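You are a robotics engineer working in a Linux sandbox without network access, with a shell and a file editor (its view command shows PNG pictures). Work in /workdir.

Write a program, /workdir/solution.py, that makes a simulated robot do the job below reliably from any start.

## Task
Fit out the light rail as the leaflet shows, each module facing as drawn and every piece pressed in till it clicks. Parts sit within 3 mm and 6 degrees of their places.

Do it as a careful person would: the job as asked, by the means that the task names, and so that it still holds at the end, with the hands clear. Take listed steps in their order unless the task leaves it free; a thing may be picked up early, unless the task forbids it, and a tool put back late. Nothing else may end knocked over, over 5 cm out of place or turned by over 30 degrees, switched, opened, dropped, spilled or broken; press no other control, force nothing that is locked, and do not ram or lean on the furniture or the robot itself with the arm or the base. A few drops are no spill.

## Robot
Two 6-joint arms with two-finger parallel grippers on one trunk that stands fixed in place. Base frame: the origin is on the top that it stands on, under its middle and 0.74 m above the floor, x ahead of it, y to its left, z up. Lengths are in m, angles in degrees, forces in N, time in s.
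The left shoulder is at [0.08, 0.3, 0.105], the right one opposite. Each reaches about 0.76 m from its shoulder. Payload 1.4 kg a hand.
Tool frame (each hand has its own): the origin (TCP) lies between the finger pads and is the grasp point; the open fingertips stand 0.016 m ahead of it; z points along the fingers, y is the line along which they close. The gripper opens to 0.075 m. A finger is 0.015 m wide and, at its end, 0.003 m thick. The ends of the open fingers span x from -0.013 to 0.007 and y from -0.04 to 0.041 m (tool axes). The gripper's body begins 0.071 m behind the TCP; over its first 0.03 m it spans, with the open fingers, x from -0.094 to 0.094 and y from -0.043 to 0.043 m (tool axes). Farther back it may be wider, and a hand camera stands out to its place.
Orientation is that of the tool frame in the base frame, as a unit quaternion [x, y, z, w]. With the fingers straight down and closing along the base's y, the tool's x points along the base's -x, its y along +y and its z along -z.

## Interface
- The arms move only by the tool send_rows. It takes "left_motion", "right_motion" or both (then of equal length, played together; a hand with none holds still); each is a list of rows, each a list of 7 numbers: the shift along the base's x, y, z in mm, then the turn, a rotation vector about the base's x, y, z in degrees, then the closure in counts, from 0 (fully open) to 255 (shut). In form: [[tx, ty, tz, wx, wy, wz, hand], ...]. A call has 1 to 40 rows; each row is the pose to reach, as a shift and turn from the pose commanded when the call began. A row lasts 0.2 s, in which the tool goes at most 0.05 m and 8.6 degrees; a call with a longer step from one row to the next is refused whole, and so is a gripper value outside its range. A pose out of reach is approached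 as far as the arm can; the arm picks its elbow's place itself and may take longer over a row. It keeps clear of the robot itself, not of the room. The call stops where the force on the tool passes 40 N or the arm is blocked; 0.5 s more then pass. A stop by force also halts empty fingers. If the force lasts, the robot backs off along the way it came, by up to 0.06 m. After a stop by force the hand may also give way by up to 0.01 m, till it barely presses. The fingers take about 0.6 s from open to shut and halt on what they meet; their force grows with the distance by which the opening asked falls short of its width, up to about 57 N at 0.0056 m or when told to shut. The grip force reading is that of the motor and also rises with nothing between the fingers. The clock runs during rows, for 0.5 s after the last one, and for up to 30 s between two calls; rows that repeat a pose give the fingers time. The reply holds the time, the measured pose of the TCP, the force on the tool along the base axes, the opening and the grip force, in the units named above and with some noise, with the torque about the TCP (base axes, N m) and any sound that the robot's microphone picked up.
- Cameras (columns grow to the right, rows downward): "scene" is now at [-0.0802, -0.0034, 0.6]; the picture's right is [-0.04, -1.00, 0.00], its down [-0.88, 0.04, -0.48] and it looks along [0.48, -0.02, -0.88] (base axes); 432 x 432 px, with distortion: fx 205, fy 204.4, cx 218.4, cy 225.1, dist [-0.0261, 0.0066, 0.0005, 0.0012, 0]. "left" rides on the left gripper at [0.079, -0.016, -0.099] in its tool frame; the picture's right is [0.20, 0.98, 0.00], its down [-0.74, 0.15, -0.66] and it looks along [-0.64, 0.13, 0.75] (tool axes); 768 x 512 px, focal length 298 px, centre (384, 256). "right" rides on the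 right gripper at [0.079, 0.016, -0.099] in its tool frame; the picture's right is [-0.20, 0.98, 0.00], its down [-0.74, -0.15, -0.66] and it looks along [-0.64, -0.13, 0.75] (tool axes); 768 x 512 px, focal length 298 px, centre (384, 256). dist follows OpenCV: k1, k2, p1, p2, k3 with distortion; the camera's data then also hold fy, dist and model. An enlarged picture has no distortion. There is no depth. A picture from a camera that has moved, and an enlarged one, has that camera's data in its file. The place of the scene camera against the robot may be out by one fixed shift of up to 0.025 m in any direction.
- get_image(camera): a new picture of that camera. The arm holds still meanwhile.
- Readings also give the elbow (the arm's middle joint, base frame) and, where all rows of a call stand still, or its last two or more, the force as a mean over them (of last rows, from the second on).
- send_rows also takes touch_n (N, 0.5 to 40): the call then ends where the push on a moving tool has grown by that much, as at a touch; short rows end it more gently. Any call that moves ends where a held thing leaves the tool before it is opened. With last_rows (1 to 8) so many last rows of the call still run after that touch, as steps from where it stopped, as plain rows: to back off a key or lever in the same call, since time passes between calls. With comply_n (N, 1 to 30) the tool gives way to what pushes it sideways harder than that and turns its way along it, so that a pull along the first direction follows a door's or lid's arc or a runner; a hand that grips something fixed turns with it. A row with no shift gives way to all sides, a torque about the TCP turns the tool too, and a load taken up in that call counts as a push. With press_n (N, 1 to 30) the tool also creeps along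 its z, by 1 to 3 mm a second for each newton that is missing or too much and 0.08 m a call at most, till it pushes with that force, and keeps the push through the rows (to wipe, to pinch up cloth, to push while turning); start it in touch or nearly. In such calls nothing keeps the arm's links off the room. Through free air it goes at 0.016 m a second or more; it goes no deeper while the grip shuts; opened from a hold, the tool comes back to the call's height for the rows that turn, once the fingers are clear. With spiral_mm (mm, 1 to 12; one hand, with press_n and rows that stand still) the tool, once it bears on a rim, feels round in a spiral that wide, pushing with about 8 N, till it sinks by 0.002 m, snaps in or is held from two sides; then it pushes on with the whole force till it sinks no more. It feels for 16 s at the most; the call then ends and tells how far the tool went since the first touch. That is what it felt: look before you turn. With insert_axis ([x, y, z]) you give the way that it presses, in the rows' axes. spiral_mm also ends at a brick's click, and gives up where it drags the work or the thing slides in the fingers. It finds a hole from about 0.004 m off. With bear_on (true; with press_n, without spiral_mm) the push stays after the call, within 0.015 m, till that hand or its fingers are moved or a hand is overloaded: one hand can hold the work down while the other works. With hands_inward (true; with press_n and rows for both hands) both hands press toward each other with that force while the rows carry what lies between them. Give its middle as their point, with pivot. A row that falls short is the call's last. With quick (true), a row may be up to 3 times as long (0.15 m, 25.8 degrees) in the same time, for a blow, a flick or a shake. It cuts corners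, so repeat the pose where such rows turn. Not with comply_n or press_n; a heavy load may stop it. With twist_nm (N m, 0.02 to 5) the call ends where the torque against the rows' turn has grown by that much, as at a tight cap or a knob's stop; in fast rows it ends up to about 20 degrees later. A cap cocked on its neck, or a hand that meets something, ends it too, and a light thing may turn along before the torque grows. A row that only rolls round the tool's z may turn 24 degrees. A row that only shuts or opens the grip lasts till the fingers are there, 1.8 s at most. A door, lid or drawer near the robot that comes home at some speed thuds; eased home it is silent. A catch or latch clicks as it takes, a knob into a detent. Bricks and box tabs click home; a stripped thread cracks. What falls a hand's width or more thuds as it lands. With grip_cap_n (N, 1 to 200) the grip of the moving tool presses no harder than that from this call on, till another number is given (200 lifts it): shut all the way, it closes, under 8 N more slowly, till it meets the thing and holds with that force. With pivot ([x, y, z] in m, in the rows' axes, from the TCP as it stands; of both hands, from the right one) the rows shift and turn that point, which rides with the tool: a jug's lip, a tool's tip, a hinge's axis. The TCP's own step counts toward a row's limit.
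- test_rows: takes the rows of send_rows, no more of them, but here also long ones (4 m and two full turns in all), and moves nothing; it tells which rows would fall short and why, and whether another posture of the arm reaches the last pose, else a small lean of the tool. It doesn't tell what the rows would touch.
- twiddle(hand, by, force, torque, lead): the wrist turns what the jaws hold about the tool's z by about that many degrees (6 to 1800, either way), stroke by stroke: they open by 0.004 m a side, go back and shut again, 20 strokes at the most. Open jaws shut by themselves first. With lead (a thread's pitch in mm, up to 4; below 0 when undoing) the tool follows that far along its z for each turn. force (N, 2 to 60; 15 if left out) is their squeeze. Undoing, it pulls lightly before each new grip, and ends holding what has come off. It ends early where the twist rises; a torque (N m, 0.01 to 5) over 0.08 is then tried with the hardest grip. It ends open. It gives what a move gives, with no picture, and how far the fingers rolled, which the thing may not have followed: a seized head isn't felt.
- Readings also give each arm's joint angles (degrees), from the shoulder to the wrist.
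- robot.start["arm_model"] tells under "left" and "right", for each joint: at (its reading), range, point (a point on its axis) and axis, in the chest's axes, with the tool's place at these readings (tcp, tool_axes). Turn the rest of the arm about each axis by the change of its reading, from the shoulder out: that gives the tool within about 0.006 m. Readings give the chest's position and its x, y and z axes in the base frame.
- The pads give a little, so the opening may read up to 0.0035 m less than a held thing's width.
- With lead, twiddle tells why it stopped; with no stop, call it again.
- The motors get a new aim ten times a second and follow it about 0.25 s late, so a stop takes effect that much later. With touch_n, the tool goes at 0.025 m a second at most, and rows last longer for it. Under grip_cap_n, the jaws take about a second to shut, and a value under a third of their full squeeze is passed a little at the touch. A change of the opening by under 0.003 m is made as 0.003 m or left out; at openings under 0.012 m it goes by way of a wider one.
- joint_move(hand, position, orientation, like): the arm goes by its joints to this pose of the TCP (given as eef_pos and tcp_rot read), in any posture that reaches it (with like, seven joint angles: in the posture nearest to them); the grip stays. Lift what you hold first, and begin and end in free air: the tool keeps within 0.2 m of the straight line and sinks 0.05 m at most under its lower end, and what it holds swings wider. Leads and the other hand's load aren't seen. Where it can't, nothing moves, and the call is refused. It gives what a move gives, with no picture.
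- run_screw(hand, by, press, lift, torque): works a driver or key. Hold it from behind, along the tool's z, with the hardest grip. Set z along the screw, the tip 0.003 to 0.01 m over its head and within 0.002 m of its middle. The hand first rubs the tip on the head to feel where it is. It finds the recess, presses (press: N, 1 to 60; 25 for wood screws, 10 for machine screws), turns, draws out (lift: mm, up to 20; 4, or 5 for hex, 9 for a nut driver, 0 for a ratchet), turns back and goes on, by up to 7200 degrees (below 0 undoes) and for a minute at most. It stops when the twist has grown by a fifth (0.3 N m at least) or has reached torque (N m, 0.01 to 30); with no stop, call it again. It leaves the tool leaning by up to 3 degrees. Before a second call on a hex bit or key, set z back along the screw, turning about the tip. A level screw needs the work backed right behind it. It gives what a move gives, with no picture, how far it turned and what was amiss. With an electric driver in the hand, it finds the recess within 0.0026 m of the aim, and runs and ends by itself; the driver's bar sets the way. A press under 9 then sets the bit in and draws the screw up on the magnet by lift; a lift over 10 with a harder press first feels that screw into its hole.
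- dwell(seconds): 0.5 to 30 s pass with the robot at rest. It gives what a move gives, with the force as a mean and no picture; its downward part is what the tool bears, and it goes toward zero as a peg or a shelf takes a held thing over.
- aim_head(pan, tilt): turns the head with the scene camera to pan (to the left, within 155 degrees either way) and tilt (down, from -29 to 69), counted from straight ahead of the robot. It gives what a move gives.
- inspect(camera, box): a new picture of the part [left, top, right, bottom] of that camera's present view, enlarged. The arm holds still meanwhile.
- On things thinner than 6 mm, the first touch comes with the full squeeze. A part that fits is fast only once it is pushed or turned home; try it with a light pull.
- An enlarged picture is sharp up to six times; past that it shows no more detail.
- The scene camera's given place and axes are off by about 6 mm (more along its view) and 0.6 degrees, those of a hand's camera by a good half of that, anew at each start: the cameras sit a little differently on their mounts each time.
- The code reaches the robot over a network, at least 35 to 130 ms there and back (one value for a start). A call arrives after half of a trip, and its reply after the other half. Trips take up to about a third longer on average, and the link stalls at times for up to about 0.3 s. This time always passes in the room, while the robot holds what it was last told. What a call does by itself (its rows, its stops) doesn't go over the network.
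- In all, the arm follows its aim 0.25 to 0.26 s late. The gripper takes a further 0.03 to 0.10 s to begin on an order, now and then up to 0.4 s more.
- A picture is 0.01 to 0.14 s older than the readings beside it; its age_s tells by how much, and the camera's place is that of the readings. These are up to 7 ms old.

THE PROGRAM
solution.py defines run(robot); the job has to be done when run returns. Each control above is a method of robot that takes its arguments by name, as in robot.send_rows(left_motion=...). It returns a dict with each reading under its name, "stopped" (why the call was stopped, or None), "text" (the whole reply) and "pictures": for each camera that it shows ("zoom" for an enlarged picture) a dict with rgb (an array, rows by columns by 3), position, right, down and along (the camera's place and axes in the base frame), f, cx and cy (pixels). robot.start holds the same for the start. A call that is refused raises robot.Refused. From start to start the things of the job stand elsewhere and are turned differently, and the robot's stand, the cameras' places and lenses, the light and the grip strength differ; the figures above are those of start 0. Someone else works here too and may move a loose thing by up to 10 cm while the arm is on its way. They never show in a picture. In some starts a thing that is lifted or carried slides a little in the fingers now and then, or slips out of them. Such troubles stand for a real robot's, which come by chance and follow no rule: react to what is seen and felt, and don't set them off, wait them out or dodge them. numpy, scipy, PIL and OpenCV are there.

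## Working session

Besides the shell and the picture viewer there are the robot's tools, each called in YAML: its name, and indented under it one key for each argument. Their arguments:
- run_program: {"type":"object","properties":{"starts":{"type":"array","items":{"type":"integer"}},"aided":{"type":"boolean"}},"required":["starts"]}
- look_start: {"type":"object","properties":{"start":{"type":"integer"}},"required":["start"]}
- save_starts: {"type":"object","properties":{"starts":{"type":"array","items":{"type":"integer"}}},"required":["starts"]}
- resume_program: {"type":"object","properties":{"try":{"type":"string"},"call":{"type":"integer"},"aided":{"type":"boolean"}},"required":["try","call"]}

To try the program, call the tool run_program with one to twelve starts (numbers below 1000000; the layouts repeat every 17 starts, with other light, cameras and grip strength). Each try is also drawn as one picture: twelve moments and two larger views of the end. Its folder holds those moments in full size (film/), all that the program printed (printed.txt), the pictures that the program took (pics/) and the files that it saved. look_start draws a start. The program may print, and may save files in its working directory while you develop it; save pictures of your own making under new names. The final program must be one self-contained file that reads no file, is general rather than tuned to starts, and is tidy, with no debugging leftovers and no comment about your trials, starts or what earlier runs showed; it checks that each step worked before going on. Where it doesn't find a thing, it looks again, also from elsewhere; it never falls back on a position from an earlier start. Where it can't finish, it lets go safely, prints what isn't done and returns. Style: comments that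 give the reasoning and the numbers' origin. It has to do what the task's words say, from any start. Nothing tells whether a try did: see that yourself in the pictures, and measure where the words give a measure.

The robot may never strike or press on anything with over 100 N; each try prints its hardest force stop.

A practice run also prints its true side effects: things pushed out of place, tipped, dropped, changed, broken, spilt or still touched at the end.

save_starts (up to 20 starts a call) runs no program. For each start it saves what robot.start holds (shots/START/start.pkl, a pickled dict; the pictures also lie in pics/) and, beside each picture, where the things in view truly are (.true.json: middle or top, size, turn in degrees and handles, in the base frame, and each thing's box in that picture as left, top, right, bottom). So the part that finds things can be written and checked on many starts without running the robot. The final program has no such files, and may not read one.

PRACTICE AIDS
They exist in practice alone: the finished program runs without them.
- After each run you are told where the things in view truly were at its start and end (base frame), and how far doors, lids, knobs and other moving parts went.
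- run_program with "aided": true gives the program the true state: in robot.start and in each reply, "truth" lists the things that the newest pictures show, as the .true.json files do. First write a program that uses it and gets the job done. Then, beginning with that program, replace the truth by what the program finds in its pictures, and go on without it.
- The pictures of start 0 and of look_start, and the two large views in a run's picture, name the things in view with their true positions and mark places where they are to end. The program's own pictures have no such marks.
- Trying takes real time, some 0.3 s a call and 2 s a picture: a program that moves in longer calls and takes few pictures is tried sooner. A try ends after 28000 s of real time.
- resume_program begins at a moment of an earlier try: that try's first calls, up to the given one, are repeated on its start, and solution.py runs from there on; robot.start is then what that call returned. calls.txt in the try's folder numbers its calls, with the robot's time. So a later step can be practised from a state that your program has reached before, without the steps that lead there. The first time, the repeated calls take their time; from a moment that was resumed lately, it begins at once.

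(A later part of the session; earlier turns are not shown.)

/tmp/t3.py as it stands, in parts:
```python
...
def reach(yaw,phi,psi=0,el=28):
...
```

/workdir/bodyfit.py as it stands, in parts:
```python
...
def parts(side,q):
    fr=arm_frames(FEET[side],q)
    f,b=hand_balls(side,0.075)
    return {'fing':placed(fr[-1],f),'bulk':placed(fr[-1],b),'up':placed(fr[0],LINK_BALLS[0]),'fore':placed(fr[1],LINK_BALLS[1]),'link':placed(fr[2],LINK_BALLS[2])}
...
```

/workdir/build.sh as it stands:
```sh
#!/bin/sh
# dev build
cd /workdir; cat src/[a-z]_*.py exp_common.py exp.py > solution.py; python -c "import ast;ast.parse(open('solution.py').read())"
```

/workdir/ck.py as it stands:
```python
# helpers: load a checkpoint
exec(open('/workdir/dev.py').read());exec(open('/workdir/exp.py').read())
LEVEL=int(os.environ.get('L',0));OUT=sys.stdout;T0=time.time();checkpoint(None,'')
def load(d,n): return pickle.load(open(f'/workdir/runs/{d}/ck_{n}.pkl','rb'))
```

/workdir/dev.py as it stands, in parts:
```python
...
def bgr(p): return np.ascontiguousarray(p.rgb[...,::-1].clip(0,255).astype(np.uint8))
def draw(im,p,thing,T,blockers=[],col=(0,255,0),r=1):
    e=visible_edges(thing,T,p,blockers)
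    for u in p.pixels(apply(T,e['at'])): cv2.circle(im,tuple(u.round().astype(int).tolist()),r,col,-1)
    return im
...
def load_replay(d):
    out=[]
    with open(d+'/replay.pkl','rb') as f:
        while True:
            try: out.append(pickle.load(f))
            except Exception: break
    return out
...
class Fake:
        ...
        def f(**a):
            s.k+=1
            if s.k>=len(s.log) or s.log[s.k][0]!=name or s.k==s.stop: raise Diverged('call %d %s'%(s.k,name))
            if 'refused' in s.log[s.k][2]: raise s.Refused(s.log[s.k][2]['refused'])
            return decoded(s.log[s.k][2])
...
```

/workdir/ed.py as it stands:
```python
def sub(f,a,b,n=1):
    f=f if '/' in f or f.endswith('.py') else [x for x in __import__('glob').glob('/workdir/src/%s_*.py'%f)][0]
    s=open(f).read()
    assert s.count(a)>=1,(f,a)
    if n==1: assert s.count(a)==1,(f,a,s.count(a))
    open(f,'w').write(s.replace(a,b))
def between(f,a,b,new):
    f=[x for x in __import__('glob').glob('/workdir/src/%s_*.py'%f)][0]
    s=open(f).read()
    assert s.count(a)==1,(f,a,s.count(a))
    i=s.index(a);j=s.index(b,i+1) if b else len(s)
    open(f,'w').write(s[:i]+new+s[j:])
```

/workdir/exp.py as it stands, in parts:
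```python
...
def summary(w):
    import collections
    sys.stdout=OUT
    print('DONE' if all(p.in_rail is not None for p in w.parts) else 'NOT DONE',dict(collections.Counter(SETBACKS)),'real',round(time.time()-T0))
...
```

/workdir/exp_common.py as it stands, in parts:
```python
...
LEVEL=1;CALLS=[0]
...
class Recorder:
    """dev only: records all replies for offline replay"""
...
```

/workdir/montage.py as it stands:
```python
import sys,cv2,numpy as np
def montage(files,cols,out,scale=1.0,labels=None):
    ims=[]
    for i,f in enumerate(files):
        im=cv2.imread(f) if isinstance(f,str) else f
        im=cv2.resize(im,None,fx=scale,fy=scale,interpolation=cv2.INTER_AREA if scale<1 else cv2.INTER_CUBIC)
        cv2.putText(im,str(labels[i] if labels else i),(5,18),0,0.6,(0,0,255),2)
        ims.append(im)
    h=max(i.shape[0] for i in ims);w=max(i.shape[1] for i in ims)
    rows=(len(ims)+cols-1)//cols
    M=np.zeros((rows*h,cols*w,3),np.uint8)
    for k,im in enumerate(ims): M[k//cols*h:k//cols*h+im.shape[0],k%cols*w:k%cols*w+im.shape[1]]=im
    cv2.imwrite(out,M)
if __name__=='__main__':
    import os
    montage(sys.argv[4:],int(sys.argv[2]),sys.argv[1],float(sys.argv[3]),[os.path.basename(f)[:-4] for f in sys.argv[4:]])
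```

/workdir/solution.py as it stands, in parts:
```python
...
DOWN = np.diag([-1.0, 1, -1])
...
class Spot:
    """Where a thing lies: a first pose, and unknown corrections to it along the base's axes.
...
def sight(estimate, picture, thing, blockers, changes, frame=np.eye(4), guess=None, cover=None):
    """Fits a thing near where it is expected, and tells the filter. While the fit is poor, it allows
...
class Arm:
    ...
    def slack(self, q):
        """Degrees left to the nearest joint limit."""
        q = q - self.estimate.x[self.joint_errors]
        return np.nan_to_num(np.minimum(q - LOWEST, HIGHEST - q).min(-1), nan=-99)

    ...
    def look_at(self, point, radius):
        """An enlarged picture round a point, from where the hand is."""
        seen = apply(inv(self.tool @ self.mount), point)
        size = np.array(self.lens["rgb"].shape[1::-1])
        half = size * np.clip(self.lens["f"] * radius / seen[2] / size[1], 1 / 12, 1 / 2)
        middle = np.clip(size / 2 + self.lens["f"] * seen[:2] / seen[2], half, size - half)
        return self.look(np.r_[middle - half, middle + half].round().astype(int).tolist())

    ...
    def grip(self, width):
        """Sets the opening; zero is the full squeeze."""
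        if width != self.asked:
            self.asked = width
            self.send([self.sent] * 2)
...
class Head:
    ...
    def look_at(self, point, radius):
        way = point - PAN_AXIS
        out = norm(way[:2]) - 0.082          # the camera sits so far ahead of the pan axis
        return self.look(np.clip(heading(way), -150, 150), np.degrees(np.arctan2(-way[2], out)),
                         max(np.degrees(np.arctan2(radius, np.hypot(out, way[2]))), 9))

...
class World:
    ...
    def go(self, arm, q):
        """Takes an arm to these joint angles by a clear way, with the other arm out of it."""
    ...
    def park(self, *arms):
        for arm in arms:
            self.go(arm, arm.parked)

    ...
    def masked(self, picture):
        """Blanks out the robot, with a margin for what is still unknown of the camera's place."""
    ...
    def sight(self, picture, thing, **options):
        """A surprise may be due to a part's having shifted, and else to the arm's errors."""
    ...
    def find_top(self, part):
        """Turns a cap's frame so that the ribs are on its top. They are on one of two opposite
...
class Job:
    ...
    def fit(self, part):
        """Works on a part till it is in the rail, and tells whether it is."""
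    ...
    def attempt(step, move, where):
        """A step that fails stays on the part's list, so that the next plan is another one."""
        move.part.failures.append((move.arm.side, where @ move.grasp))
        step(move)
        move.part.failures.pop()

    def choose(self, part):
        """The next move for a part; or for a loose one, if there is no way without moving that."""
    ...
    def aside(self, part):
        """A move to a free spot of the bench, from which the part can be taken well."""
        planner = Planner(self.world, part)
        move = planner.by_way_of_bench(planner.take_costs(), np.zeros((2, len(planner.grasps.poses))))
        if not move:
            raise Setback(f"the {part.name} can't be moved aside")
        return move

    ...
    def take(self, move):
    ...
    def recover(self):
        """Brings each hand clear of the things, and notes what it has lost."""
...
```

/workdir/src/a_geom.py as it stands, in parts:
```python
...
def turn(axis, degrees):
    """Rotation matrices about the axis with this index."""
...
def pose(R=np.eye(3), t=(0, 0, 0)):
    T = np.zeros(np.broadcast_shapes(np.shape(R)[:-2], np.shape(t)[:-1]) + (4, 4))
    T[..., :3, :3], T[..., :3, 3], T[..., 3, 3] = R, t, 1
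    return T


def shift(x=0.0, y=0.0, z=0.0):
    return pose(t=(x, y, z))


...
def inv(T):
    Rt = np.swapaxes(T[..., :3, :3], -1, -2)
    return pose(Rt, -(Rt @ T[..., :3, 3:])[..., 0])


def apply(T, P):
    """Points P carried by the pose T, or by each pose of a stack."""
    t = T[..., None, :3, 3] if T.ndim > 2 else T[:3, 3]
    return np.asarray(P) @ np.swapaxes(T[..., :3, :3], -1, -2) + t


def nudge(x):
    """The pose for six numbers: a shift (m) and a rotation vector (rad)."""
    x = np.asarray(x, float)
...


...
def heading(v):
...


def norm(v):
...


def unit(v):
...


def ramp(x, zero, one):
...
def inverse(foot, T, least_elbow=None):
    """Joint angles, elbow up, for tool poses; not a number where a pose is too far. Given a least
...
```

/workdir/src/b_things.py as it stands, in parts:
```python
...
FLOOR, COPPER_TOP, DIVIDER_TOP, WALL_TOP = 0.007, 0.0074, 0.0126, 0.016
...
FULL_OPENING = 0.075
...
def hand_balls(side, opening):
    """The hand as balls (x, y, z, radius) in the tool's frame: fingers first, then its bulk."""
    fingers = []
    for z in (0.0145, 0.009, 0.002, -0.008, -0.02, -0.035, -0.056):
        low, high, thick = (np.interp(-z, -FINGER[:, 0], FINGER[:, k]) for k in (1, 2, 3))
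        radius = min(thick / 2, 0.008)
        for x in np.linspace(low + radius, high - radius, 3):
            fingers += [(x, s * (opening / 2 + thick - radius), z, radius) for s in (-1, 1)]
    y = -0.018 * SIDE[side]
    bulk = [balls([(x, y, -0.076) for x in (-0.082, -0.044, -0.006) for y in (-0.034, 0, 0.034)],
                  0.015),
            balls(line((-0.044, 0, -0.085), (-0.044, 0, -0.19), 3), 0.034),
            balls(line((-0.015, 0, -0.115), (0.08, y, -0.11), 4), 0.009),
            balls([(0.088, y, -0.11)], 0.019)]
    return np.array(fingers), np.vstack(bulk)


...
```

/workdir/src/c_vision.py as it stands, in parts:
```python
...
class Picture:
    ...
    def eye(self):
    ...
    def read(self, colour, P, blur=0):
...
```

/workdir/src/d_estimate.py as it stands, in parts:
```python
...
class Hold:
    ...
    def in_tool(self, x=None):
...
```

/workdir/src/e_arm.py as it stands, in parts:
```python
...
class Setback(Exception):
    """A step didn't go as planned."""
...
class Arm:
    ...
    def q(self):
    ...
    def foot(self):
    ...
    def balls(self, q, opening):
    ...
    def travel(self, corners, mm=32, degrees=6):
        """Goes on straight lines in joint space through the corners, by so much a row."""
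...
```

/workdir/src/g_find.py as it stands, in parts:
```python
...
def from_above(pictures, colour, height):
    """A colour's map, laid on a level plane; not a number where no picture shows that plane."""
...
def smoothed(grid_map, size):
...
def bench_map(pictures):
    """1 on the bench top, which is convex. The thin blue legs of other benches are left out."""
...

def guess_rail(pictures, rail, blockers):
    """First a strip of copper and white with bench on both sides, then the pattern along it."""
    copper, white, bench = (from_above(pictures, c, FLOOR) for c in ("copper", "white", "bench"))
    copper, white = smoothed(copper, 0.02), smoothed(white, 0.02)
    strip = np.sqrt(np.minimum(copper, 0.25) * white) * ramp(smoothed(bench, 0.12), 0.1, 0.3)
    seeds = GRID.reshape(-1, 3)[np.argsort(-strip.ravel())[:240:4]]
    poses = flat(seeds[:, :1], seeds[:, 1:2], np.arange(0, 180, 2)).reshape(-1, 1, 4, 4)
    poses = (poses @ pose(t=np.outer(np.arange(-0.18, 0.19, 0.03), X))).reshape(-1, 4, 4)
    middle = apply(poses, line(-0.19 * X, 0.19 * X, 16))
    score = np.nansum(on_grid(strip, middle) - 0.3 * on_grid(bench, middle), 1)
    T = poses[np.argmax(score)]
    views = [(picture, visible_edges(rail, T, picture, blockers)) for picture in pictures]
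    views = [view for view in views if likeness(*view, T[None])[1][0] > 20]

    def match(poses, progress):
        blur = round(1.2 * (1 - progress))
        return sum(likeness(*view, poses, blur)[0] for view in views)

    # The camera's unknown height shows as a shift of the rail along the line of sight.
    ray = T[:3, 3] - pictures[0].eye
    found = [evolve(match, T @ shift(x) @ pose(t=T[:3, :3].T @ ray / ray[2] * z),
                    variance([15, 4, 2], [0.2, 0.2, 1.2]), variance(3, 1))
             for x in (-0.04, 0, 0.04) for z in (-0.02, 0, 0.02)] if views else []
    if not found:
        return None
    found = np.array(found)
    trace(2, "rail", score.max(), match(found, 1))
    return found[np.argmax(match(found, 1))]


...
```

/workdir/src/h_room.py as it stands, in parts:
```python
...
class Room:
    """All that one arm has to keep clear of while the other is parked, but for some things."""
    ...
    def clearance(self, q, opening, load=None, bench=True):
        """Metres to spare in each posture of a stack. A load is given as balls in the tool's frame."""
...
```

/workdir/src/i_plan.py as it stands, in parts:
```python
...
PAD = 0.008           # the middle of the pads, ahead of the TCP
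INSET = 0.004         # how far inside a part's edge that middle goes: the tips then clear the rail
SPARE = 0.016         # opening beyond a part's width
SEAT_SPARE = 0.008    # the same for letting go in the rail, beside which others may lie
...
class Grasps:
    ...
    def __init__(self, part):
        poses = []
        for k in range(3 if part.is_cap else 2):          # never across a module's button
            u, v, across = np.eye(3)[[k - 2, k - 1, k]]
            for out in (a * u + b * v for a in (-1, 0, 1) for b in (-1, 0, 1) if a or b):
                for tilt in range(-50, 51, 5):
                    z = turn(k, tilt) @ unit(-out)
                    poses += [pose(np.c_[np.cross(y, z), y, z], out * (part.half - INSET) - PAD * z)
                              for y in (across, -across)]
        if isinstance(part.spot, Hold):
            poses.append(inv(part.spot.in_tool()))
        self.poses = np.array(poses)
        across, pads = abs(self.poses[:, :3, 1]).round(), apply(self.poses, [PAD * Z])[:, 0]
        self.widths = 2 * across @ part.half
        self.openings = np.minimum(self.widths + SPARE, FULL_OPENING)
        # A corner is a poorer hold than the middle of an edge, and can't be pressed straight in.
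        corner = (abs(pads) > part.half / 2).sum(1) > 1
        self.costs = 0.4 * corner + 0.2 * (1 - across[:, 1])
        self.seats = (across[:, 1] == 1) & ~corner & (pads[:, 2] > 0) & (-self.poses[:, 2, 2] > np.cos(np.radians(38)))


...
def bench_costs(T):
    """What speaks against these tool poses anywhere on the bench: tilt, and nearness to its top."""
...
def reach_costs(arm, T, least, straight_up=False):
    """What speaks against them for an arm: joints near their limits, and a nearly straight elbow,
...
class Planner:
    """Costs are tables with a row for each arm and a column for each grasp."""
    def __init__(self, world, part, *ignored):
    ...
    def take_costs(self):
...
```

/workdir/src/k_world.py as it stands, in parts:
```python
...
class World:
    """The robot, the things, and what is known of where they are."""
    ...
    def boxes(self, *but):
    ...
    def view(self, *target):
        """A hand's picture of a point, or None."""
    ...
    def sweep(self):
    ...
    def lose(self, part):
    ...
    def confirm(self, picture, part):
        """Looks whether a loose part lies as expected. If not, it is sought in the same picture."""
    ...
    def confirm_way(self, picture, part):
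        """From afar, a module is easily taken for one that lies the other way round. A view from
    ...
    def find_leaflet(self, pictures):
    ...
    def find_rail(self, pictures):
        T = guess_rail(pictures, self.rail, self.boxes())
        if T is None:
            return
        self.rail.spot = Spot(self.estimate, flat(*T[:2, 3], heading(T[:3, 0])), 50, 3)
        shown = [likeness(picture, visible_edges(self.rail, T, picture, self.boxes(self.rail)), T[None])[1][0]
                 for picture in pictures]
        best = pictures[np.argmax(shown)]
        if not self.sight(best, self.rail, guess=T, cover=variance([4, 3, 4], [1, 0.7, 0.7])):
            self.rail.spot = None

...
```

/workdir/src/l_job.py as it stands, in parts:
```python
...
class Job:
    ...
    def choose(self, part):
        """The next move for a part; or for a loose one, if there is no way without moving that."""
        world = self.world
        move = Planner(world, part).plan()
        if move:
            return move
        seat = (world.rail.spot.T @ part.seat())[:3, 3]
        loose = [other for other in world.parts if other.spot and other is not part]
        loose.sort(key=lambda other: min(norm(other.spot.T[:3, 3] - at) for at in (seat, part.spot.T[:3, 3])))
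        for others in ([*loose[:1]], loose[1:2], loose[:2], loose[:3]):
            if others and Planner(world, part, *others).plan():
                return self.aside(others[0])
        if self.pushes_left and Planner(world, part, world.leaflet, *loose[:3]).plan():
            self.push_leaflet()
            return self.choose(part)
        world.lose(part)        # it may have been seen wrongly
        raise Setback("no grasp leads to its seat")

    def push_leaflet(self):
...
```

```bash
cd /workdir && cat runs/036_start69/log.txt; python montage.py v/cam1.png 2 1 runs/036_start69/cam62.png runs/036_start69/cam70.png
```

```text
62 85 tcp 83.4 cam centre 58.4 tilt 62 [-0.5, 0.2, 1.1] [-0.02, 0.03, 0.02]
62 81 tcp 79.1 cam centre 54.1 tilt 62 [0.1, 0.3, 0.7] [0.03, 0.02, 0.02]
62 77 tcp 75.4 cam centre 50.8 tilt 61 [1.0, -0.3, 1.2] [0.01, 0.04, 0.02]
62 73 tcp 71.5 cam centre 46.9 tilt 61 [1.4, 0.7, 1.7] [0.02, 0.0, 0.05]
62 69 tcp 68.7 cam centre 43.7 tilt 62 [0.0, -0.2, 1.5] [0.04, 0.03, -0.01]
62 65 tcp 63.6 cam centre 39.0 tilt 61 [0.0, 0.7, 2.3] [0.03, 0.03, 0.02]
62 61 tcp 59.9 cam centre 35.3 tilt 61 [-0.2, 0.6, 0.3] [0.03, 0.04, 0.04]
62 57 tcp 55.7 cam centre 31.1 tilt 61 [1.0, -0.9, 0.7] [0.0, 0.02, -0.01]
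62 53 tcp 52.5 cam centre 27.5 tilt 62 [-1.0, -0.1, 1.6] [0.01, 0.04, 0.04]
62 49 tcp 47.2 cam centre 22.5 tilt 61 [-0.4, 0.4, 1.3] [-0.01, 0.09, 0.0]
62 45 tcp 43.5 cam centre 18.5 tilt 62 [0.5, -0.8, 1.2] [0.01, 0.08, 0.02]
62 41 tcp 41.7 cam centre 16.7 tilt 62 [-1.7, 0.4, 6.3] [0.05, 1.2, 0.02]
62 37 tcp 41.5 cam centre 16.5 tilt 62 [-2.7, 0.9, 8.4] [0.08, 1.34, 0.09]
70 85 tcp 87.1 cam centre 42.3 tilt 70 [0.8, 0.3, 2.1] [0.02, 0.03, 0.03]
70 81 tcp 81.0 cam centre 36.5 tilt 70 [1.0, -0.8, 1.1] [-0.01, 0.07, 0.0]
70 77 tcp 77.4 cam centre 32.5 tilt 70 [-0.7, -0.5, 0.7] [0.02, 0.04, 0.02]
70 73 tcp 73.2 cam centre 28.7 tilt 70 [-0.1, -0.7, 1.6] [0.03, 0.03, 0.01]
70 69 tcp 69.8 cam centre 24.9 tilt 70 [0.1, -0.5, 1.0] [0.04, 0.06, 0.01]
70 65 tcp 65.2 cam centre 20.7 tilt 70 [0.1, 0.0, 0.5] [0.04, 0.05, -0.01]
70 61 tcp 62.2 cam centre 17.3 tilt 70 [-1.1, -0.9, 3.7] [0.02, 0.65, 0.07]
70 57 tcp 62.1 cam centre 17.2 tilt 70 [-1.7, 0.1, 6.6] [0.05, 1.34, 0.11]
70 53 tcp 61.9 cam centre 17.0 tilt 70 [-5.0, 0.1, 11.8] [0.09, 2.04, 0.13]
```

```bash
cd /workdir && grep -A8 -E "^PLAN.*elbow \[ ?[2-5][0-9]\." runs/034_start{68,77,81}/log.txt | grep -v sight | cut -d/ -f2- | cut -c1-150 | grep -E "PLAN|take|grip" ; grep -B3 -A6 "stopped in" runs/034_start68/log.txt | cut -c1-160;  grep -B6 -A6 "other way" runs/034_start68/log.txt | cut -c1-160
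```

```text
034_start68/log.txt:PLAN feed module left False 5.8 tilt 50 42 elbow [ 49. 138.]
034_start68/log.txt-take [-1.5  -1.02  0.36]
034_start68/log.txt-grip 0.0568 57.2
034_start68/log.txt-PLAN feed module left True 0.6 tilt 0 0 elbow [114. 119.]
034_start68/log.txt:PLAN green module left True 1.7 tilt -15 -15 elbow [ 51. 121.]
034_start68/log.txt-take [ 0.34 -0.1   3.93]
034_start68/log.txt-take [0.55 0.78 2.59]
034_start68/log.txt-take [-0.12 -1.1  -1.88]
034_start68/log.txt-grip 0.0391 56.6
034_start68/log.txt:PLAN second end cap right False 8.4 tilt 0 0 elbow [ 58. 133.]
034_start68/log.txt-take [-0.56  0.11  0.04]
034_start68/log.txt-grip 0.0386 57.0
034_start68/log.txt-PLAN second end cap left False 4.9 tilt 40 -42 elbow [ 86. 150.]
034_start68/log.txt-take [-0.48 -0.41  1.62]
034_start68/log.txt-take [ 0.95 -0.41 -0.95]
034_start68/log.txt-grip 0.0389 57.1
034_start77/log.txt:PLAN red module left True 1.6 tilt 35 35 elbow [ 55. 121.]
034_start77/log.txt-take [1.19 0.42 3.58]
034_start77/log.txt-take [ 0.3  -1.41 -3.45]
034_start77/log.txt-take [-1.05 -0.06 -7.1 ]
034_start77/log.txt-take [-0.49 -0.27 -2.52]
034_start77/log.txt-grip 0.0389 59.0
034_start77/log.txt:PLAN yellow module left False 4.6 tilt 45 45 elbow [ 47. 147.]
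034_start77/log.txt-take [ 0.6  -0.61  0.31]
034_start77/log.txt-grip 0.057 58.1
034_start77/log.txt-PLAN yellow module left True 0.6 tilt 0 0 elbow [122. 116.]
034_start77/log.txt-take [-0.14  0.56 -0.36]
034_start77/log.txt-grip 0.0389 59.3
034_start81/log.txt:PLAN red module left False 3.4 tilt 25 25 elbow [ 56. 138.]
034_start81/log.txt-take [-0.43 -0.71  0.75]
034_start81/log.txt-grip 0.0571 54.6
034_start81/log.txt-PLAN red module left True 0.8 tilt 10 10 elbow [128. 103.]
034_start81/log.txt-take [0.55 0.02 0.35]
034_start81/log.txt-grip 0.0391 54.9
034_start81/log.txt:PLAN purple module left False 3.9 tilt 45 45 elbow [ 55. 138.]
034_start81/log.txt-take [ 0.56 -1.01  1.56]
034_start81/log.txt-grip 0.0391 55.2
034_start81/log.txt-PLAN purple module left True 0.6 tilt 0 0 elbow [125. 121.]
034_start81/log.txt-take [-0.08 -0.46 -0.63]
034_start81/log.txt-grip 0.0391 55.0
034_start81/log.txt:PLAN second end cap left False 10.8 tilt 50 42 elbow [ 37. 148.]
034_start81/log.txt-take [-0.18  0.26  2.92]
034_start81/log.txt-take [ 0.32 -1.42 -1.66]
034_start81/log.txt-grip 0.0389 54.7
034_start81/log.txt-PLAN second end cap right False 4.4 tilt 45 -37 elbow [106. 107.]
034_start81/log.txt-take [ 0.33 -0.43  0.59]
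034_start81/log.txt-grip 0.0391 54.3
sight red module False 1.0 133 moved [-52.57 -7.32 0.03 | 1.14 -0.10 -0.93] sig [13.09 12.74 8.32 | 1.89 1.67 11.54]
  unseen red module 159
  @call 160
red module: the red module isn't where it was
PLAN red module right False 8.2 tilt -35 55 elbow [119. 150.]
  @call 163
red module: the red module lies the other way round
PLAN red module right False 2.7 tilt 5 5 elbow [85. 96.]
take [-0.81 -0.66  0.56]
grip 0.0391 57.1
HELD False 2.7 [250.  10.  13.] 5
put -0.9895850718413048 [0.26 -0.19 -0.99 | 0.00 0.00 0.00]
PLAN red module left True 0.7 tilt 5 5 elbow [ 96. 102.]
```

```bash
cd /workdir && cp -r src bak/src_pull && cp bak/src_r034/{a,i,l}_*.py src/ && cat > /tmp/e3.py <<'EOF'
exec(open('/workdir/ed.py').read())
sub('b','balls([(0.088, y, -0.11)], 0.019)]','balls([(0.088, y, -0.11)], 0.017)]')
sub('i','''                for tilt in range(-50, 51, 5):
                    z = turn(k, tilt) @ unit(-out)
                    poses += [pose(np.c_[np.cross(y, z), y, z], out * (part.half - INSET) - PAD * z)
                              for y in (across, -across)]
''','''                ways = [(tilt, INSET) for tilt in range(-50, 51, 5)]
                if norm(out) > 1:
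                    ways += [(tilt, SHALLOW) for tilt in (-8, -7, -5, 5, 7, 8)]
                for tilt, inset in ways:
                    z = turn(k, tilt) @ unit(-out)
                    poses += [pose(np.c_[np.cross(y, z), y, z], out * (part.half - inset) - PAD * z)
                              for y in (across, -across)]
''')
sub('i','''SPARE = 0.016 ''','''SHALLOW = 0.001       # the same for a far part's corner: with the tilt that this allows, 1 cm more reach
SPARE = 0.016 ''')
sub('i','''        self.costs = 0.4 * corner + 0.2 * (1 - across[:, 1])
''','''        shallow = (part.half - abs(pads)).min(1) < INSET / 2
        self.costs = 0.4 * corner + 0.8 * shallow + 0.2 * (1 - across[:, 1])
''')
sub('l','''        world.lose(part)        # it may have been seen wrongly
        raise Setback("no grasp leads to its seat")
''','''        # It may have been seen wrongly, or from too far off to tell whether it is within reach.
        picture = world.view(part.spot.T[:3, 3], 0.15)
        if picture:
            world.confirm(picture, part)
            world.confirm_way(picture, part)
        else:
            world.lose(part)
        raise Setback("no grasp leads to its seat")
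''')
EOF
python /tmp/e3.py; ./build.sh; cat > /tmp/t1.py <<'EOF'
exec(open('/workdir/ck.py').read())
for d,n,i in (('034_start69',108,0),('032_start52',84,0),('034_start68',0,0),('034_start81',0,7),('034_start81',0,6)):
    n=n or min(int(f.split('_')[-1][:-4]) for f in glob.glob(f'/workdir/runs/{d}/ck_*'))
    w=load(d,n);p=w.parts[i]
    pl=Planner(w,p,w.leaflet);tc=pl.take_costs();a,g=np.unravel_index(np.argmin(tc),tc.shape)
    T=p.spot.T@pl.grasps.poses[g]
    ok=np.flatnonzero(tc[a]<np.inf)
    print(d,p.name,tc.min().round(2),tilt(T),inverse(w.arms[a].foot,T)[2].round(),pl.grasps.costs[g],np.nanmax(np.r_[0,inverse(w.arms[a].foot,p.spot.T@pl.grasps.poses[ok])[:,2]]).round())
EOF
export OMP_NUM_THREADS=1; python /tmp/t1.py
```

```text
034_start69 feed module inf -85 nan 0.6000000000000001 0.0
032_start52 feed module 2.22 50 48.0 0.6000000000000001 56.0
034_start68 feed module 1.71 50 49.0 0.6000000000000001 58.0
034_start81 second end cap 2.54 50 39.0 0.4 47.0
034_start81 first end cap 0.27 5 85.0 0.0 136.0
```

```bash
cd /workdir && cat > /tmp/t1.py <<'EOF'
exec(open('/workdir/ck.py').read())
np.set_printoptions(precision=3,suppress=True)
for d,n,i in (('034_start69',108,0),('032_start52',84,0),('032_start52',210,0)):
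    w=load(d,n);p=w.parts[i];arm=w.arms[0]
    print(d,p.spot.T[:3,3],heading(p.spot.T[:3,0]),arm.foot[:3,3],w.estimate.x[arm.joint_errors],w.leaflet.spot.T[:3,3],heading(w.leaflet.spot.T[:3,0]))
    pl=Planner(w,p,w.leaflet);T=p.spot.T@pl.grasps.poses
    b=bench_costs(T);r=reach_costs(arm,T,1);q=inverse(arm.foot,T)
    room=Room(w,arm,p)
    for k in np.flatnonzero((b<np.inf)&np.isfinite(q[:,2])):
        print('  ',tilt(T[k]),pl.grasps.widths[k],pl.grasps.costs[k],b[k].round(2),r[k].round(2),q[k].round(),(pl.rooms[0].clearance(q[k:k+1],pl.grasps.openings[k],bench=False)*1000).round(),(room.clearance(q[k:k+1],pl.grasps.openings[k],bench=False)*1000).round())
EOF
export OMP_NUM_THREADS=1; python /tmp/t1.py
```

```text
034_start69 [0.708 0.461 0.013] 132.1516050855032 [ 0.061  0.3   -0.001] [-0.245  0.226 -0.816 -0.06   0.728  0.771] [0.304 0.512 0.   ] 51.65387603944518
   -40 0.058 0.2 0.72 inf [   7.   62.   52.   32.   22. -151.] [26.] [-8.]
   -35 0.058 0.2 0.41 inf [   7.   66.   40.   45.   19. -150.] [32.] [-12.]
   50 0.058 0.6000000000000001 0.86 0.7 [ 8. 65. 39. 32. 25. 24.] [-4.] [-13.]
   -40 0.058 0.6000000000000001 0.72 inf [   6.   58.   60.   29.   22. -150.] [12.] [-3.]
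   -35 0.058 0.6000000000000001 0.41 inf [   6.   61.   50.   40.   19. -149.] [20.] [-6.]
   -30 0.058 0.6000000000000001 0.31 inf [   7.   67.   35.   53.   16. -149.] [28.] [-12.]
   53 0.058 1.4000000000000001 1.65 0.09 [ 8. 60. 49. 24. 27. 23.] [-8.] [-8.]
   52 0.058 1.4000000000000001 1.15 0.19 [ 8. 61. 47. 26. 26. 23.] [-6.] [-9.]
   50 0.058 1.4000000000000001 0.76 0.55 [ 8. 63. 40. 32. 25. 24.] [-2.] [-12.]
   -40 0.058 1.4000000000000001 0.5 inf [   6.   57.   61.   29.   22. -150.] [12.] [-2.]
   -38 0.058 1.4000000000000001 0.44 inf [   6.   58.   57.   33.   21. -150.] [15.] [-3.]
   -37 0.058 1.4000000000000001 0.42 inf [   6.   58.   55.   35.   21. -150.] [17.] [-4.]
032_start52 [0.696 0.467 0.013] 131.57693200939937 [ 0.061  0.303 -0.002] [-1.176  0.301 -0.651  0.042  1.447  1.72 ] [0.303 0.515 0.   ] 51.53379178922607
   50 0.058 0.2 0.86 0.93 [10. 66. 37. 33. 24. 22.] [5.] [-17.]
   -40 0.058 0.2 0.72 inf [   7.   58.   59.   29.   21. -152.] [24.] [-6.]
   -35 0.058 0.2 0.41 inf [   8.   61.   49.   40.   19. -151.] [31.] [-10.]
   -30 0.058 0.2 0.31 inf [   9.   68.   33.   53.   16. -151.] [38.] [-16.]
   45 0.058 0.2 2.08 1.47 [10. 67. 33. 40. 22. 24.] [6.] [-18.]
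   50 0.058 0.6000000000000001 0.86 0.12 [ 9. 60. 48. 27. 24. 23.] [3.] [-11.]
   45 0.058 0.6000000000000001 0.63 2.01 [10. 68. 30. 43. 22. 24.] [13.] [-18.]
   -40 0.058 0.6000000000000001 0.72 inf [   6.   54.   66.   26.   22. -152.] [11.] [-2.]
   -35 0.058 0.6000000000000001 0.41 inf [   7.   57.   57.   36.   19. -150.] [18.] [-5.]
   -30 0.058 0.6000000000000001 0.31 inf [   8.   61.   46.   48.   16. -150.] [28.] [-9.]
   -25 0.058 0.6000000000000001 0.22 inf [   8.   70.   25.   63.   13. -149.] [33.] [-17.]
   53 0.058 1.4000000000000001 1.65 0.0 [ 8. 56. 56. 20. 26. 22.] [1.] [-7.]
   52 0.058 1.4000000000000001 1.15 0.0 [ 8. 57. 54. 22. 26. 22.] [2.] [-7.]
   50 0.058 1.4000000000000001 0.76 0.08 [ 9. 59. 49. 27. 25. 23.] [5.] [-10.]
   -40 0.058 1.4000000000000001 0.5 inf [   6.   53.   67.   26.   22. -151.] [10.] [-1.]
   -38 0.058 1.4000000000000001 0.44 inf [   6.   54.   64.   30.   21. -151.] [14.] [-2.]
   -37 0.058 1.4000000000000001 0.42 inf [   7.   55.   62.   32.   20. -151.] [15.] [-3.]Traceback (most recent call last):
  File "/tmp/t1.py", line 5, in <module>
    print(d,p.spot.T[:3,3],heading(p.spot.T[:3,0]),arm.foot[:3,3],w.estimate.x[arm.joint_errors],w.leaflet.spot.T[:3,3],heading(w.leaflet.spot.T[:3,0]))
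            ^^^^^^^^
AttributeError: 'NoneType' object has no attribute 'T'
```

```bash
cd /workdir && cat > /tmp/e3.py <<'EOF'
exec(open('/workdir/ed.py').read())
between('i','    def __init__(self, part):\n        poses = []','        self.poses = np.array(poses)','''    def __init__(self, part):
        poses, costs, up = [], [], part.spot.T[2, :3]
        for k in range(3 if part.is_cap else 2):          # never across a module's button
            u, v, across = np.eye(3)[[k - 2, k - 1, k]]
            for out in (a * u + b * v for a in (-1, 0, 1) for b in (-1, 0, 1) if a or b):
                # A corner is a poorer hold than the middle of an edge. At the limit of reach it may
                # have to be taken by its very end, or askew, which the closing jaws put right.
                corner = norm(out) > 1
                ways = [(tilt, 0, INSET, 0.4 * corner) for tilt in range(-50, 51, 5)]
                if corner and out @ up > 0.9 and isinstance(part.spot, Spot):
                    ways += [(tilt, *way, 1.2) for tilt in (-7, -5, -3, 3, 5, 7)
                             for way in ((0, SHALLOW), (-8, INSET), (8, INSET))]
                for tilt, skew, inset, cost in ways:
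                    z, askew = turn(k, tilt) @ unit(-out), nudge(np.r_[0, 0, 0, np.radians(skew) * up])[:3, :3]
                    poses += [pose(askew @ np.c_[np.cross(y, z), y, z], out * (part.half - inset)) @ shift(z=-PAD)
                              for y in (across, -across)]
                    costs += [cost + 0.2 * (k != 1)] * 2
        if isinstance(part.spot, Hold):
            poses.append(inv(part.spot.in_tool()))
            costs.append(0.4)
''')
between('i','        self.poses = np.array(poses)','def hover','''        self.poses, self.costs = np.array(poses), np.array(costs)
        across, pads = abs(self.poses[:, :3, 1]).round(), apply(self.poses, [PAD * Z])[:, 0]
        self.widths = 2 * across @ part.half
        self.openings = np.minimum(self.widths + SPARE, FULL_OPENING)
        # To be pressed straight in, it has to be held across its width, at the middle of its top.
        self.seats = ((across[:, 1] == 1) & (abs(pads[:, 0]) < part.half[0] / 2) & (pads[:, 2] > 0)
                      & (-self.poses[:, 2, 2] > np.cos(np.radians(38))))


''')
EOF
grep -n "self.seats = (across" -A1 src/i_plan.py;  python /tmp/e3.py; ./build.sh; export OMP_NUM_THREADS=1; sed -i "s/,('032_start52',210,0)//" /tmp/t1.py; python /tmp/t1.py | grep -v " inf "
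```

```text
40:        self.seats = (across[:, 1] == 1) & ~corner & (pads[:, 2] > 0) & (-self.poses[:, 2, 2] > np.cos(np.radians(38)))
41-
034_start69 [0.708 0.461 0.013] 132.1516050855032 [ 0.061  0.3   -0.001] [-0.245  0.226 -0.816 -0.06   0.728  0.771] [0.304 0.512 0.   ] 51.65387603944518
   50 0.058 0.6000000000000001 0.86 0.7 [ 8. 65. 39. 32. 25. 24.] [-4.] [-13.]
   52 0.058 1.4 1.15 0.19 [ 8. 61. 47. 26. 26. 23.] [-6.] [-9.]
   52 0.058 1.4 1.71 0.01 [ 9. 58. 53. 20. 19. 16.] [10.] [-10.]
   52 0.058 1.4 1.71 1.76 [ 7. 69. 31. 38. 33. 30.] [-12.] [-13.]
   50 0.058 1.4 0.76 0.55 [ 8. 63. 40. 32. 25. 24.] [-2.] [-12.]
   50 0.058 1.4 0.86 0.15 [10. 60. 47. 25. 18. 17.] [11.] [-12.]
   48 0.058 1.4 0.7 1.53 [ 8. 67. 32. 38. 24. 24.] [3.] [-15.]
   48 0.058 1.4 0.71 0.5 [10. 63. 41. 31. 18. 17.] [14.] [-15.]
032_start52 [0.696 0.467 0.013] 131.57693200939937 [ 0.061  0.303 -0.002] [-1.176  0.301 -0.651  0.042  1.447  1.72 ] [0.303 0.515 0.   ] 51.53379178922607
   50 0.058 0.2 0.86 0.93 [10. 66. 37. 33. 24. 22.] [5.] [-17.]
   45 0.058 0.2 2.08 1.47 [10. 67. 33. 40. 22. 24.] [6.] [-18.]
   50 0.058 0.6000000000000001 0.86 0.12 [ 9. 60. 48. 27. 24. 23.] [3.] [-11.]
   45 0.058 0.6000000000000001 0.63 2.01 [10. 68. 30. 43. 22. 24.] [13.] [-18.]
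   52 0.058 1.4 1.15 0.0 [ 8. 57. 54. 22. 26. 22.] [2.] [-7.]
   52 0.058 1.4 1.71 0.0 [10. 55. 59. 17. 18. 15.] [21.] [-9.]
   52 0.058 1.4 1.71 0.35 [ 7. 62. 43. 31. 32. 29.] [-12.] [-12.]
   50 0.058 1.4 0.76 0.08 [ 9. 59. 49. 27. 25. 23.] [5.] [-10.]
   50 0.058 1.4 0.86 0.0 [10. 56. 55. 21. 18. 16.] [22.] [-11.]
   50 0.058 1.4 0.86 0.9 [ 8. 65. 37. 37. 31. 30.] [-7.] [-12.]
   48 0.058 1.4 0.7 0.33 [ 9. 61. 44. 32. 24. 23.] [9.] [-12.]
   48 0.058 1.4 0.71 0.08 [10. 59. 50. 26. 17. 16.] [24.] [-13.]
   48 0.058 1.4 0.71 2.37 [ 8. 69. 28. 44. 30. 31.] [-1.] [-16.]
   42 0.058 1.4 0.55 3.54 [11. 71. 23. 47. 15. 17.] [32.] [-23.]
```

```bash
cd /workdir && rm resume.txt; export OMP_NUM_THREADS=1; cat > /tmp/t4.py <<'EOF'
exec(open('/workdir/dev.py').read())
exec(open('/workdir/exp.py').read());LEVEL=2;OUT=sys.stdout
w=World(Recorder(Fake('/workdir/runs/'+sys.argv[1])))
pictures=w.sweep()
for arm in w.arms: arm.travel([np.r_[arm.q[0], arm.parked[1:]], arm.parked])
pictures+=w.sweep();w.bench=bench_map(pictures)
copper, white, bench = (from_above(pictures, c, FLOOR) for c in ("copper", "white", "bench"))
copper, white = smoothed(copper, 0.02), smoothed(white, 0.02)
strip = np.sqrt(np.minimum(copper, 0.25) * white) * ramp(smoothed(bench, 0.12), 0.1, 0.3)
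im=np.hstack([np.nan_to_num(m)[::-1,::-1] for m in (copper*3,white,strip*3,w.bench*.5+np.nan_to_num(bench)*.5)])
cv2.imwrite('v/rg1.png',(im.clip(0,1)*255).astype('uint8'))
cv2.imwrite('v/rg2.png',np.hstack([bgr(p) for p in (pictures[3],pictures[8],pictures[6])]))
EOF
python /tmp/t4.py 034_start69
```

```text
(no output)
```

View /workdir/v/rg1.png

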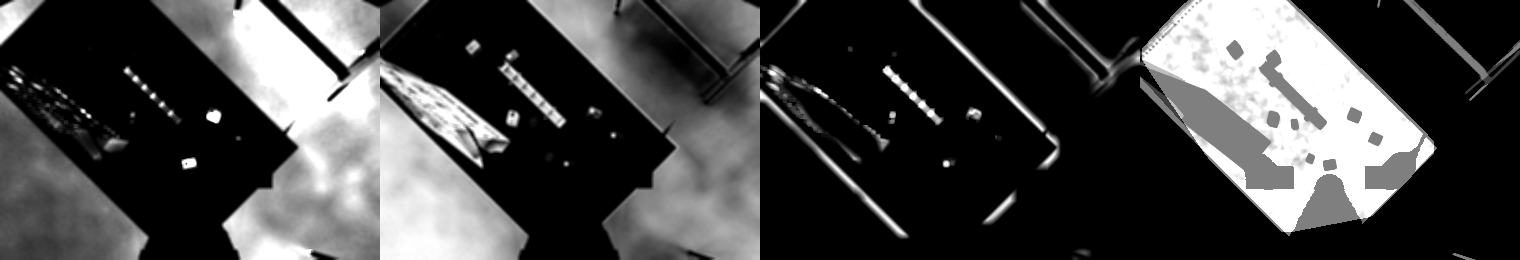

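View /workdir/v/rg2.png

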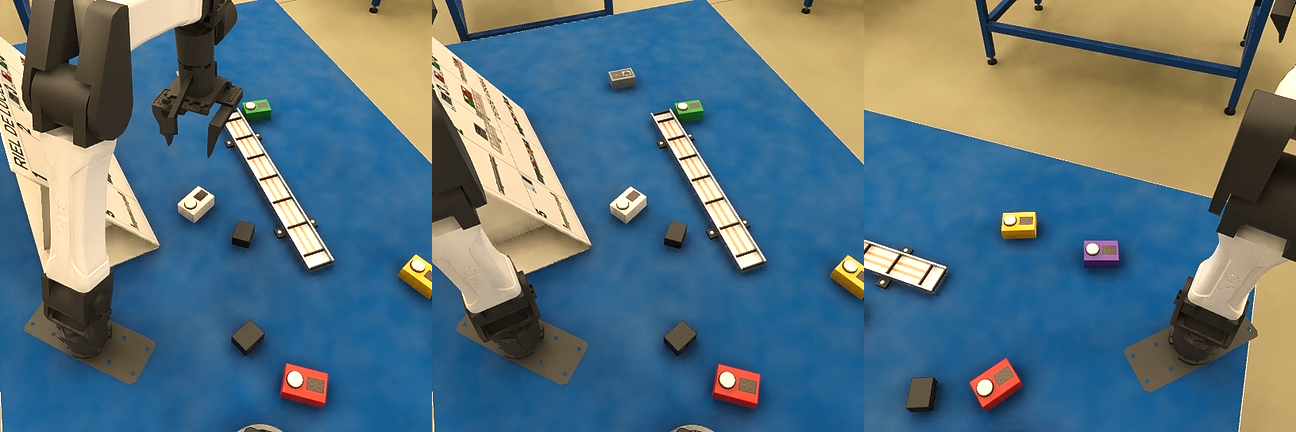

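```bash
cd /workdir && cat > /tmp/e4.py <<'EOF'
exec(open('/workdir/ed.py').read())
sub('g','def guess_rail(pictures, rail, blockers):','def guess_rail(pictures, rail, bench_top, blockers):')
sub('g','''ramp(smoothed(bench, 0.12), 0.1, 0.3)
''','''ramp(smoothed(bench, 0.12), 0.1, 0.3)
    strip *= smoothed(bench_top, 0.07) > 0.99        # in warm light, the floor beside the bench has both colours
''')
sub('k','guess_rail(pictures, self.rail, self.boxes())','guess_rail(pictures, self.rail, self.bench, self.boxes())')
EOF
python /tmp/e4.py; grep -n "guess_rail" *.py | head; ls runs | grep -c start; cat > /tmp/t5.py <<'EOF'
exec(open('/workdir/dev.py').read())
exec(open('/workdir/exp.py').read());LEVEL=0;OUT=sys.stdout
for d in sys.argv[1:]:
  try:
    w=World(Recorder(Fake(d)))
    pictures=w.sweep()
    for arm in w.arms: arm.travel([np.r_[arm.q[0], arm.parked[1:]], arm.parked])
    pictures+=w.sweep();w.bench=bench_map(pictures)
    w.find_leaflet(pictures);w.find_rail(pictures)
    print(d,w.rail.spot and (w.rail.spot.T[:2,3].round(3),round(heading(w.rail.spot.T[:3,0]))),w.leaflet.spot and (w.leaflet.spot.T[:2,3].round(2),round(heading(w.leaflet.spot.T[:3,0]))),flush=True)
  except Diverged as e: print(d,'diverged',e)
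EOF
export OMP_NUM_THREADS=1; python /tmp/t5.py runs/034_start* runs/030_start* > /tmp/a.txt & python /tmp/t5.py runs/029_start* runs/028_start*; wait; cat /tmp/a.txt
```

```text
solution.py:1211:def guess_rail(pictures, rail, blockers):
solution.py:1836:        T = guess_rail(pictures, self.rail, self.boxes())
94
runs/029_start46 (array([0.3, 0.2]), 45) (array([ 0.54, -0.01]), -138)
runs/029_start47 (array([0.37, 0.27]), 45) (array([0.56, 0.01]), -128)
runs/029_start48 (array([0.22, 0.3 ]), 91) (array([0.55, 0.38]), -102)
runs/029_start49 (array([0.3 , 0.18]), 45) (array([ 0.56, -0.04]), -146)
runs/029_start50 (array([0.29, 0.2 ]), 45) (array([ 0.52, -0.04]), -120)
runs/029_start51 (array([0.4 , 0.23]), 45) (array([0.27, 0.54]), 35)
runs/028_start40 (array([ 0.24, -0.09]), 91) (array([ 0.58, -0.04]), -95)
runs/028_start41 (array([ 0.21, -0.24]), 90) (array([-0.14, -0.29]), 84)
runs/028_start42 (array([0.39, 0.25]), 44) (array([ 0.65, -0.04]), -139)
runs/028_start43 (array([0.36, 0.25]), 45) (array([0.64, 0.05]), -153)
runs/028_start44 (array([ 0.23, -0.19]), 89) (array([ 0.6 , -0.26]), -87)
runs/028_start45 (array([ 0.23, -0.09]), 90) (array([ 0.57, -0.  ]), -86)
runs/034_start68 (array([0.41, 0.22]), 45) (array([0.28, 0.53]), 32)
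runs/034_start69 (array([0.47, 0.19]), 45) (array([0.31, 0.55]), 53)
runs/034_start77 (array([0.36, 0.26]), 45) (array([0.63, 0.06]), -153)
runs/034_start81 (array([0.39, 0.27]), 45) (array([0.59, 0.01]), -125)
runs/030_start52 (array([0.45, 0.16]), 45) (array([0.32, 0.55]), 50)
runs/030_start53 (array([ 0.21, -0.15]), 90) (array([ 0.53, -0.25]), -88)
runs/030_start54 (array([0.39, 0.26]), 44) (array([ 0.65, -0.03]), -130)
runs/030_start55 (array([0.24, 0.11]), 45) (array([ 0.55, -0.05]), -118)
runs/030_start56 (array([0.31, 0.18]), 45) (array([ 0.55, -0.1 ]), -134)
runs/030_start60 (array([0.38, 0.24]), 45) (array([0.65, 0.04]), -152)
```

```bash
cd /workdir && export OMP_NUM_THREADS=1; cat > /tmp/t6.py <<'EOF'
exec(open('/workdir/dev.py').read())
np.set_printoptions(precision=3,suppress=True,linewidth=200)
for d in sorted(glob.glob('runs/0[23]*')):
    if not os.path.exists(d+'/log.txt') or 'left the tool' not in open(d+'/log.txt').read(): continue
    L=load_replay(d)
    for k,(n,a,r) in enumerate(L):
        if 'left the tool' in r.get('text',''):
            s='left' if 'left_motion' in a else 'right';rows=np.array(a[s+'_motion'])
            j=max(i for i in range(k) if L[i][0]=='send_rows' and s+'_motion' in L[i][1] and L[i][1][s+'_motion'][-1][6]<250)
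            print(d,k,'calls since grip',k-j,'dt',round(r['clock']-L[j+1][2]['clock'],1),r['stopped'][:18],'of',len(rows),'at',r[s+'_eef_pos'],'gripped at',L[j+1][2][s+'_eef_pos'],'thud' in r['text'])
EOF
python /tmp/t6.py; grep -l "isn't seen in the fingers" runs/*/log.txt; python - <<'EOF'
import pickle
f=open('/workdir/runs/034_start77/replay.pkl','rb');n,a,r=pickle.load(f);print(r['truth'][0]);print(r['truth'][-2])
EOF
```

```text
runs/026_start36/log.txt
runs/030_start60/log.txt
{'name': 'feed module', 'centre': [0.264, 0.038, 0.013], 'size': [0.058, 0.04, 0.026], 'yaw': -30.0, 'tilt': 0, 'foot_top_z': [0.0, 0.026]}
{'name': 'end cap', 'centre': [0.525, 0.278, 0.011], 'size': [0.022, 0.04, 0.031], 'yaw': -93.0, 'tilt': 90, 'foot_top_z': [0.0, 0.022]}Traceback (most recent call last):
  File "/tmp/t6.py", line 10, in <module>
    print(d,k,'calls since grip',k-j,'dt',round(r['clock']-L[j+1][2]['clock'],1),r['stopped'][:18],'of',len(rows),'at',r[s+'_eef_pos'],'gripped at',L[j+1][2][s+'_eef_pos'],'thud' in r['text'])
                                                           ~~~~~~~~~^^^^^^^^^
KeyError: 'clock'
```

```bash
cd /workdir && export OMP_NUM_THREADS=1; sed -i "s/'dt',round(r\['clock'\]-L\[j+1\]\[2\]\['clock'\],1),//; s/,'gripped at',L\[j+1\]\[2\]\[s+'_eef_pos'\]/,'opened at',L[j][2][s+'_eef_pos']/; s/'calls since grip',k-j/'calls since grip',sum(1 for i in range(j+1,k) if L[i][0]=='send_rows' and s+'_motion' in L[i][1])/" /tmp/t6.py; python /tmp/t6.py; ls -d runs/0[23]* | wc -l
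```

```text
runs/028_start41 273 calls since grip 1 stopped in row 6 ( of 6 at [-0.0154, -0.609, 0.0905] opened at [-0.0144, -0.613, 0.0415] False
runs/028_start43 249 calls since grip 3 stopped in row 5 ( of 10 at [0.3458, 0.2051, 0.11] opened at [0.1337, 0.0693, 0.0351] False
runs/028_start44 422 calls since grip 1 stopped in row 6 ( of 6 at [0.2417, -0.0304, 0.0827] opened at [0.2376, -0.0112, 0.0379] False
runs/034_start77 357 calls since grip 2 stopped in row 30  of 31 at [-0.0448, 0.1386, 0.0874] opened at [0.5235, 0.2792, 0.0254] True
53
```

```bash
cd /workdir && cat > exp_drop.py <<'EOF'
def strip(p):
    return dict(rgb=p.rgb.clip(0,255).astype(np.uint8),T=p.T,f=p.f,centre=p.centre,hidden=p.hidden>0,rail=p.rail>0)
def go_on(w):
    job=Job(w);draw=np.random.default_rng(int(w.link.readings['left_eef_pos'][0]*1e4)+int(w.rail.spot.T[0,3]*1e4))
    n=int(open('/workdir/nfit.txt').read())
    for part in w.parts[:n]:
        job.fit(part)
    xs=list(draw.permutation(np.linspace(-0.19,0.19,8-n)))
    for k,part in enumerate(w.parts[n:]):
        try:
            move=job.choose(part) if part.top_known or w.find_top(part) else job.aside(part)
            if move.part is not part: continue
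            job.take(move);arm=move.arm
            x=xs.pop()
            for _ in range(200):
                p=apply(w.rail.spot.T,[x,draw.uniform(-0.035,0.035),draw.uniform(0.075,0.11)])
                T=pose(turn(2,draw.uniform(0,360))@turn(1,draw.uniform(-40,40))@DOWN,p)
                q=inverse(arm.foot,T)
                if arm.slack(q)>5 and Room(w,arm,part).clearance(q[None],0.075,part.balls(part.spot.in_tool()))[0]>0.008: break
            else:
                job.attempt(job.put_down,(m:=job.aside(part)),m.goal);continue
            w.go(arm,q);arm.grip(FULL_OPENING);w.lose(part);near=part.last_seen
            w.park(arm)
            pics=[w.masked(w.head.look_at(near,0.2))]
            tr=min([t for t in w.link.readings['truth'] if t['name'].split()[0]==('end' if part.is_cap else part.name.split()[0])],key=lambda t:norm(t['centre']-near))
            c=np.array(tr['centre'])
            pics.append(w.masked(w.head.look_at(c,0.07)))
            for dist in (0.25,0.15):
                pic=w.view(c,dist)
                if pic:
                    w.sight(pic,w.rail)
                    pics+=[pic,w.masked(pic.camera.look_at(c,0.07))]
            r=w.link.robot;w.link.robot=None
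            pickle.dump((w,w.parts.index(part),tr,[strip(p) for p in pics]),open('drop_%d.pkl'%k,'wb'));w.link.robot=r
            print('DROP',part.name,tr)
            part.spot=Spot(w.estimate,pose(turn(2,tr['yaw']),c),1,1,level=False)
        except Setback as e:
            print('setback',e);job.recover()
    summary(w)
EOF
cat src/[a-z]_*.py exp_common.py exp.py exp_drop.py > solution.py; echo 2 > nfit.txt
```

```text
(no output)
```

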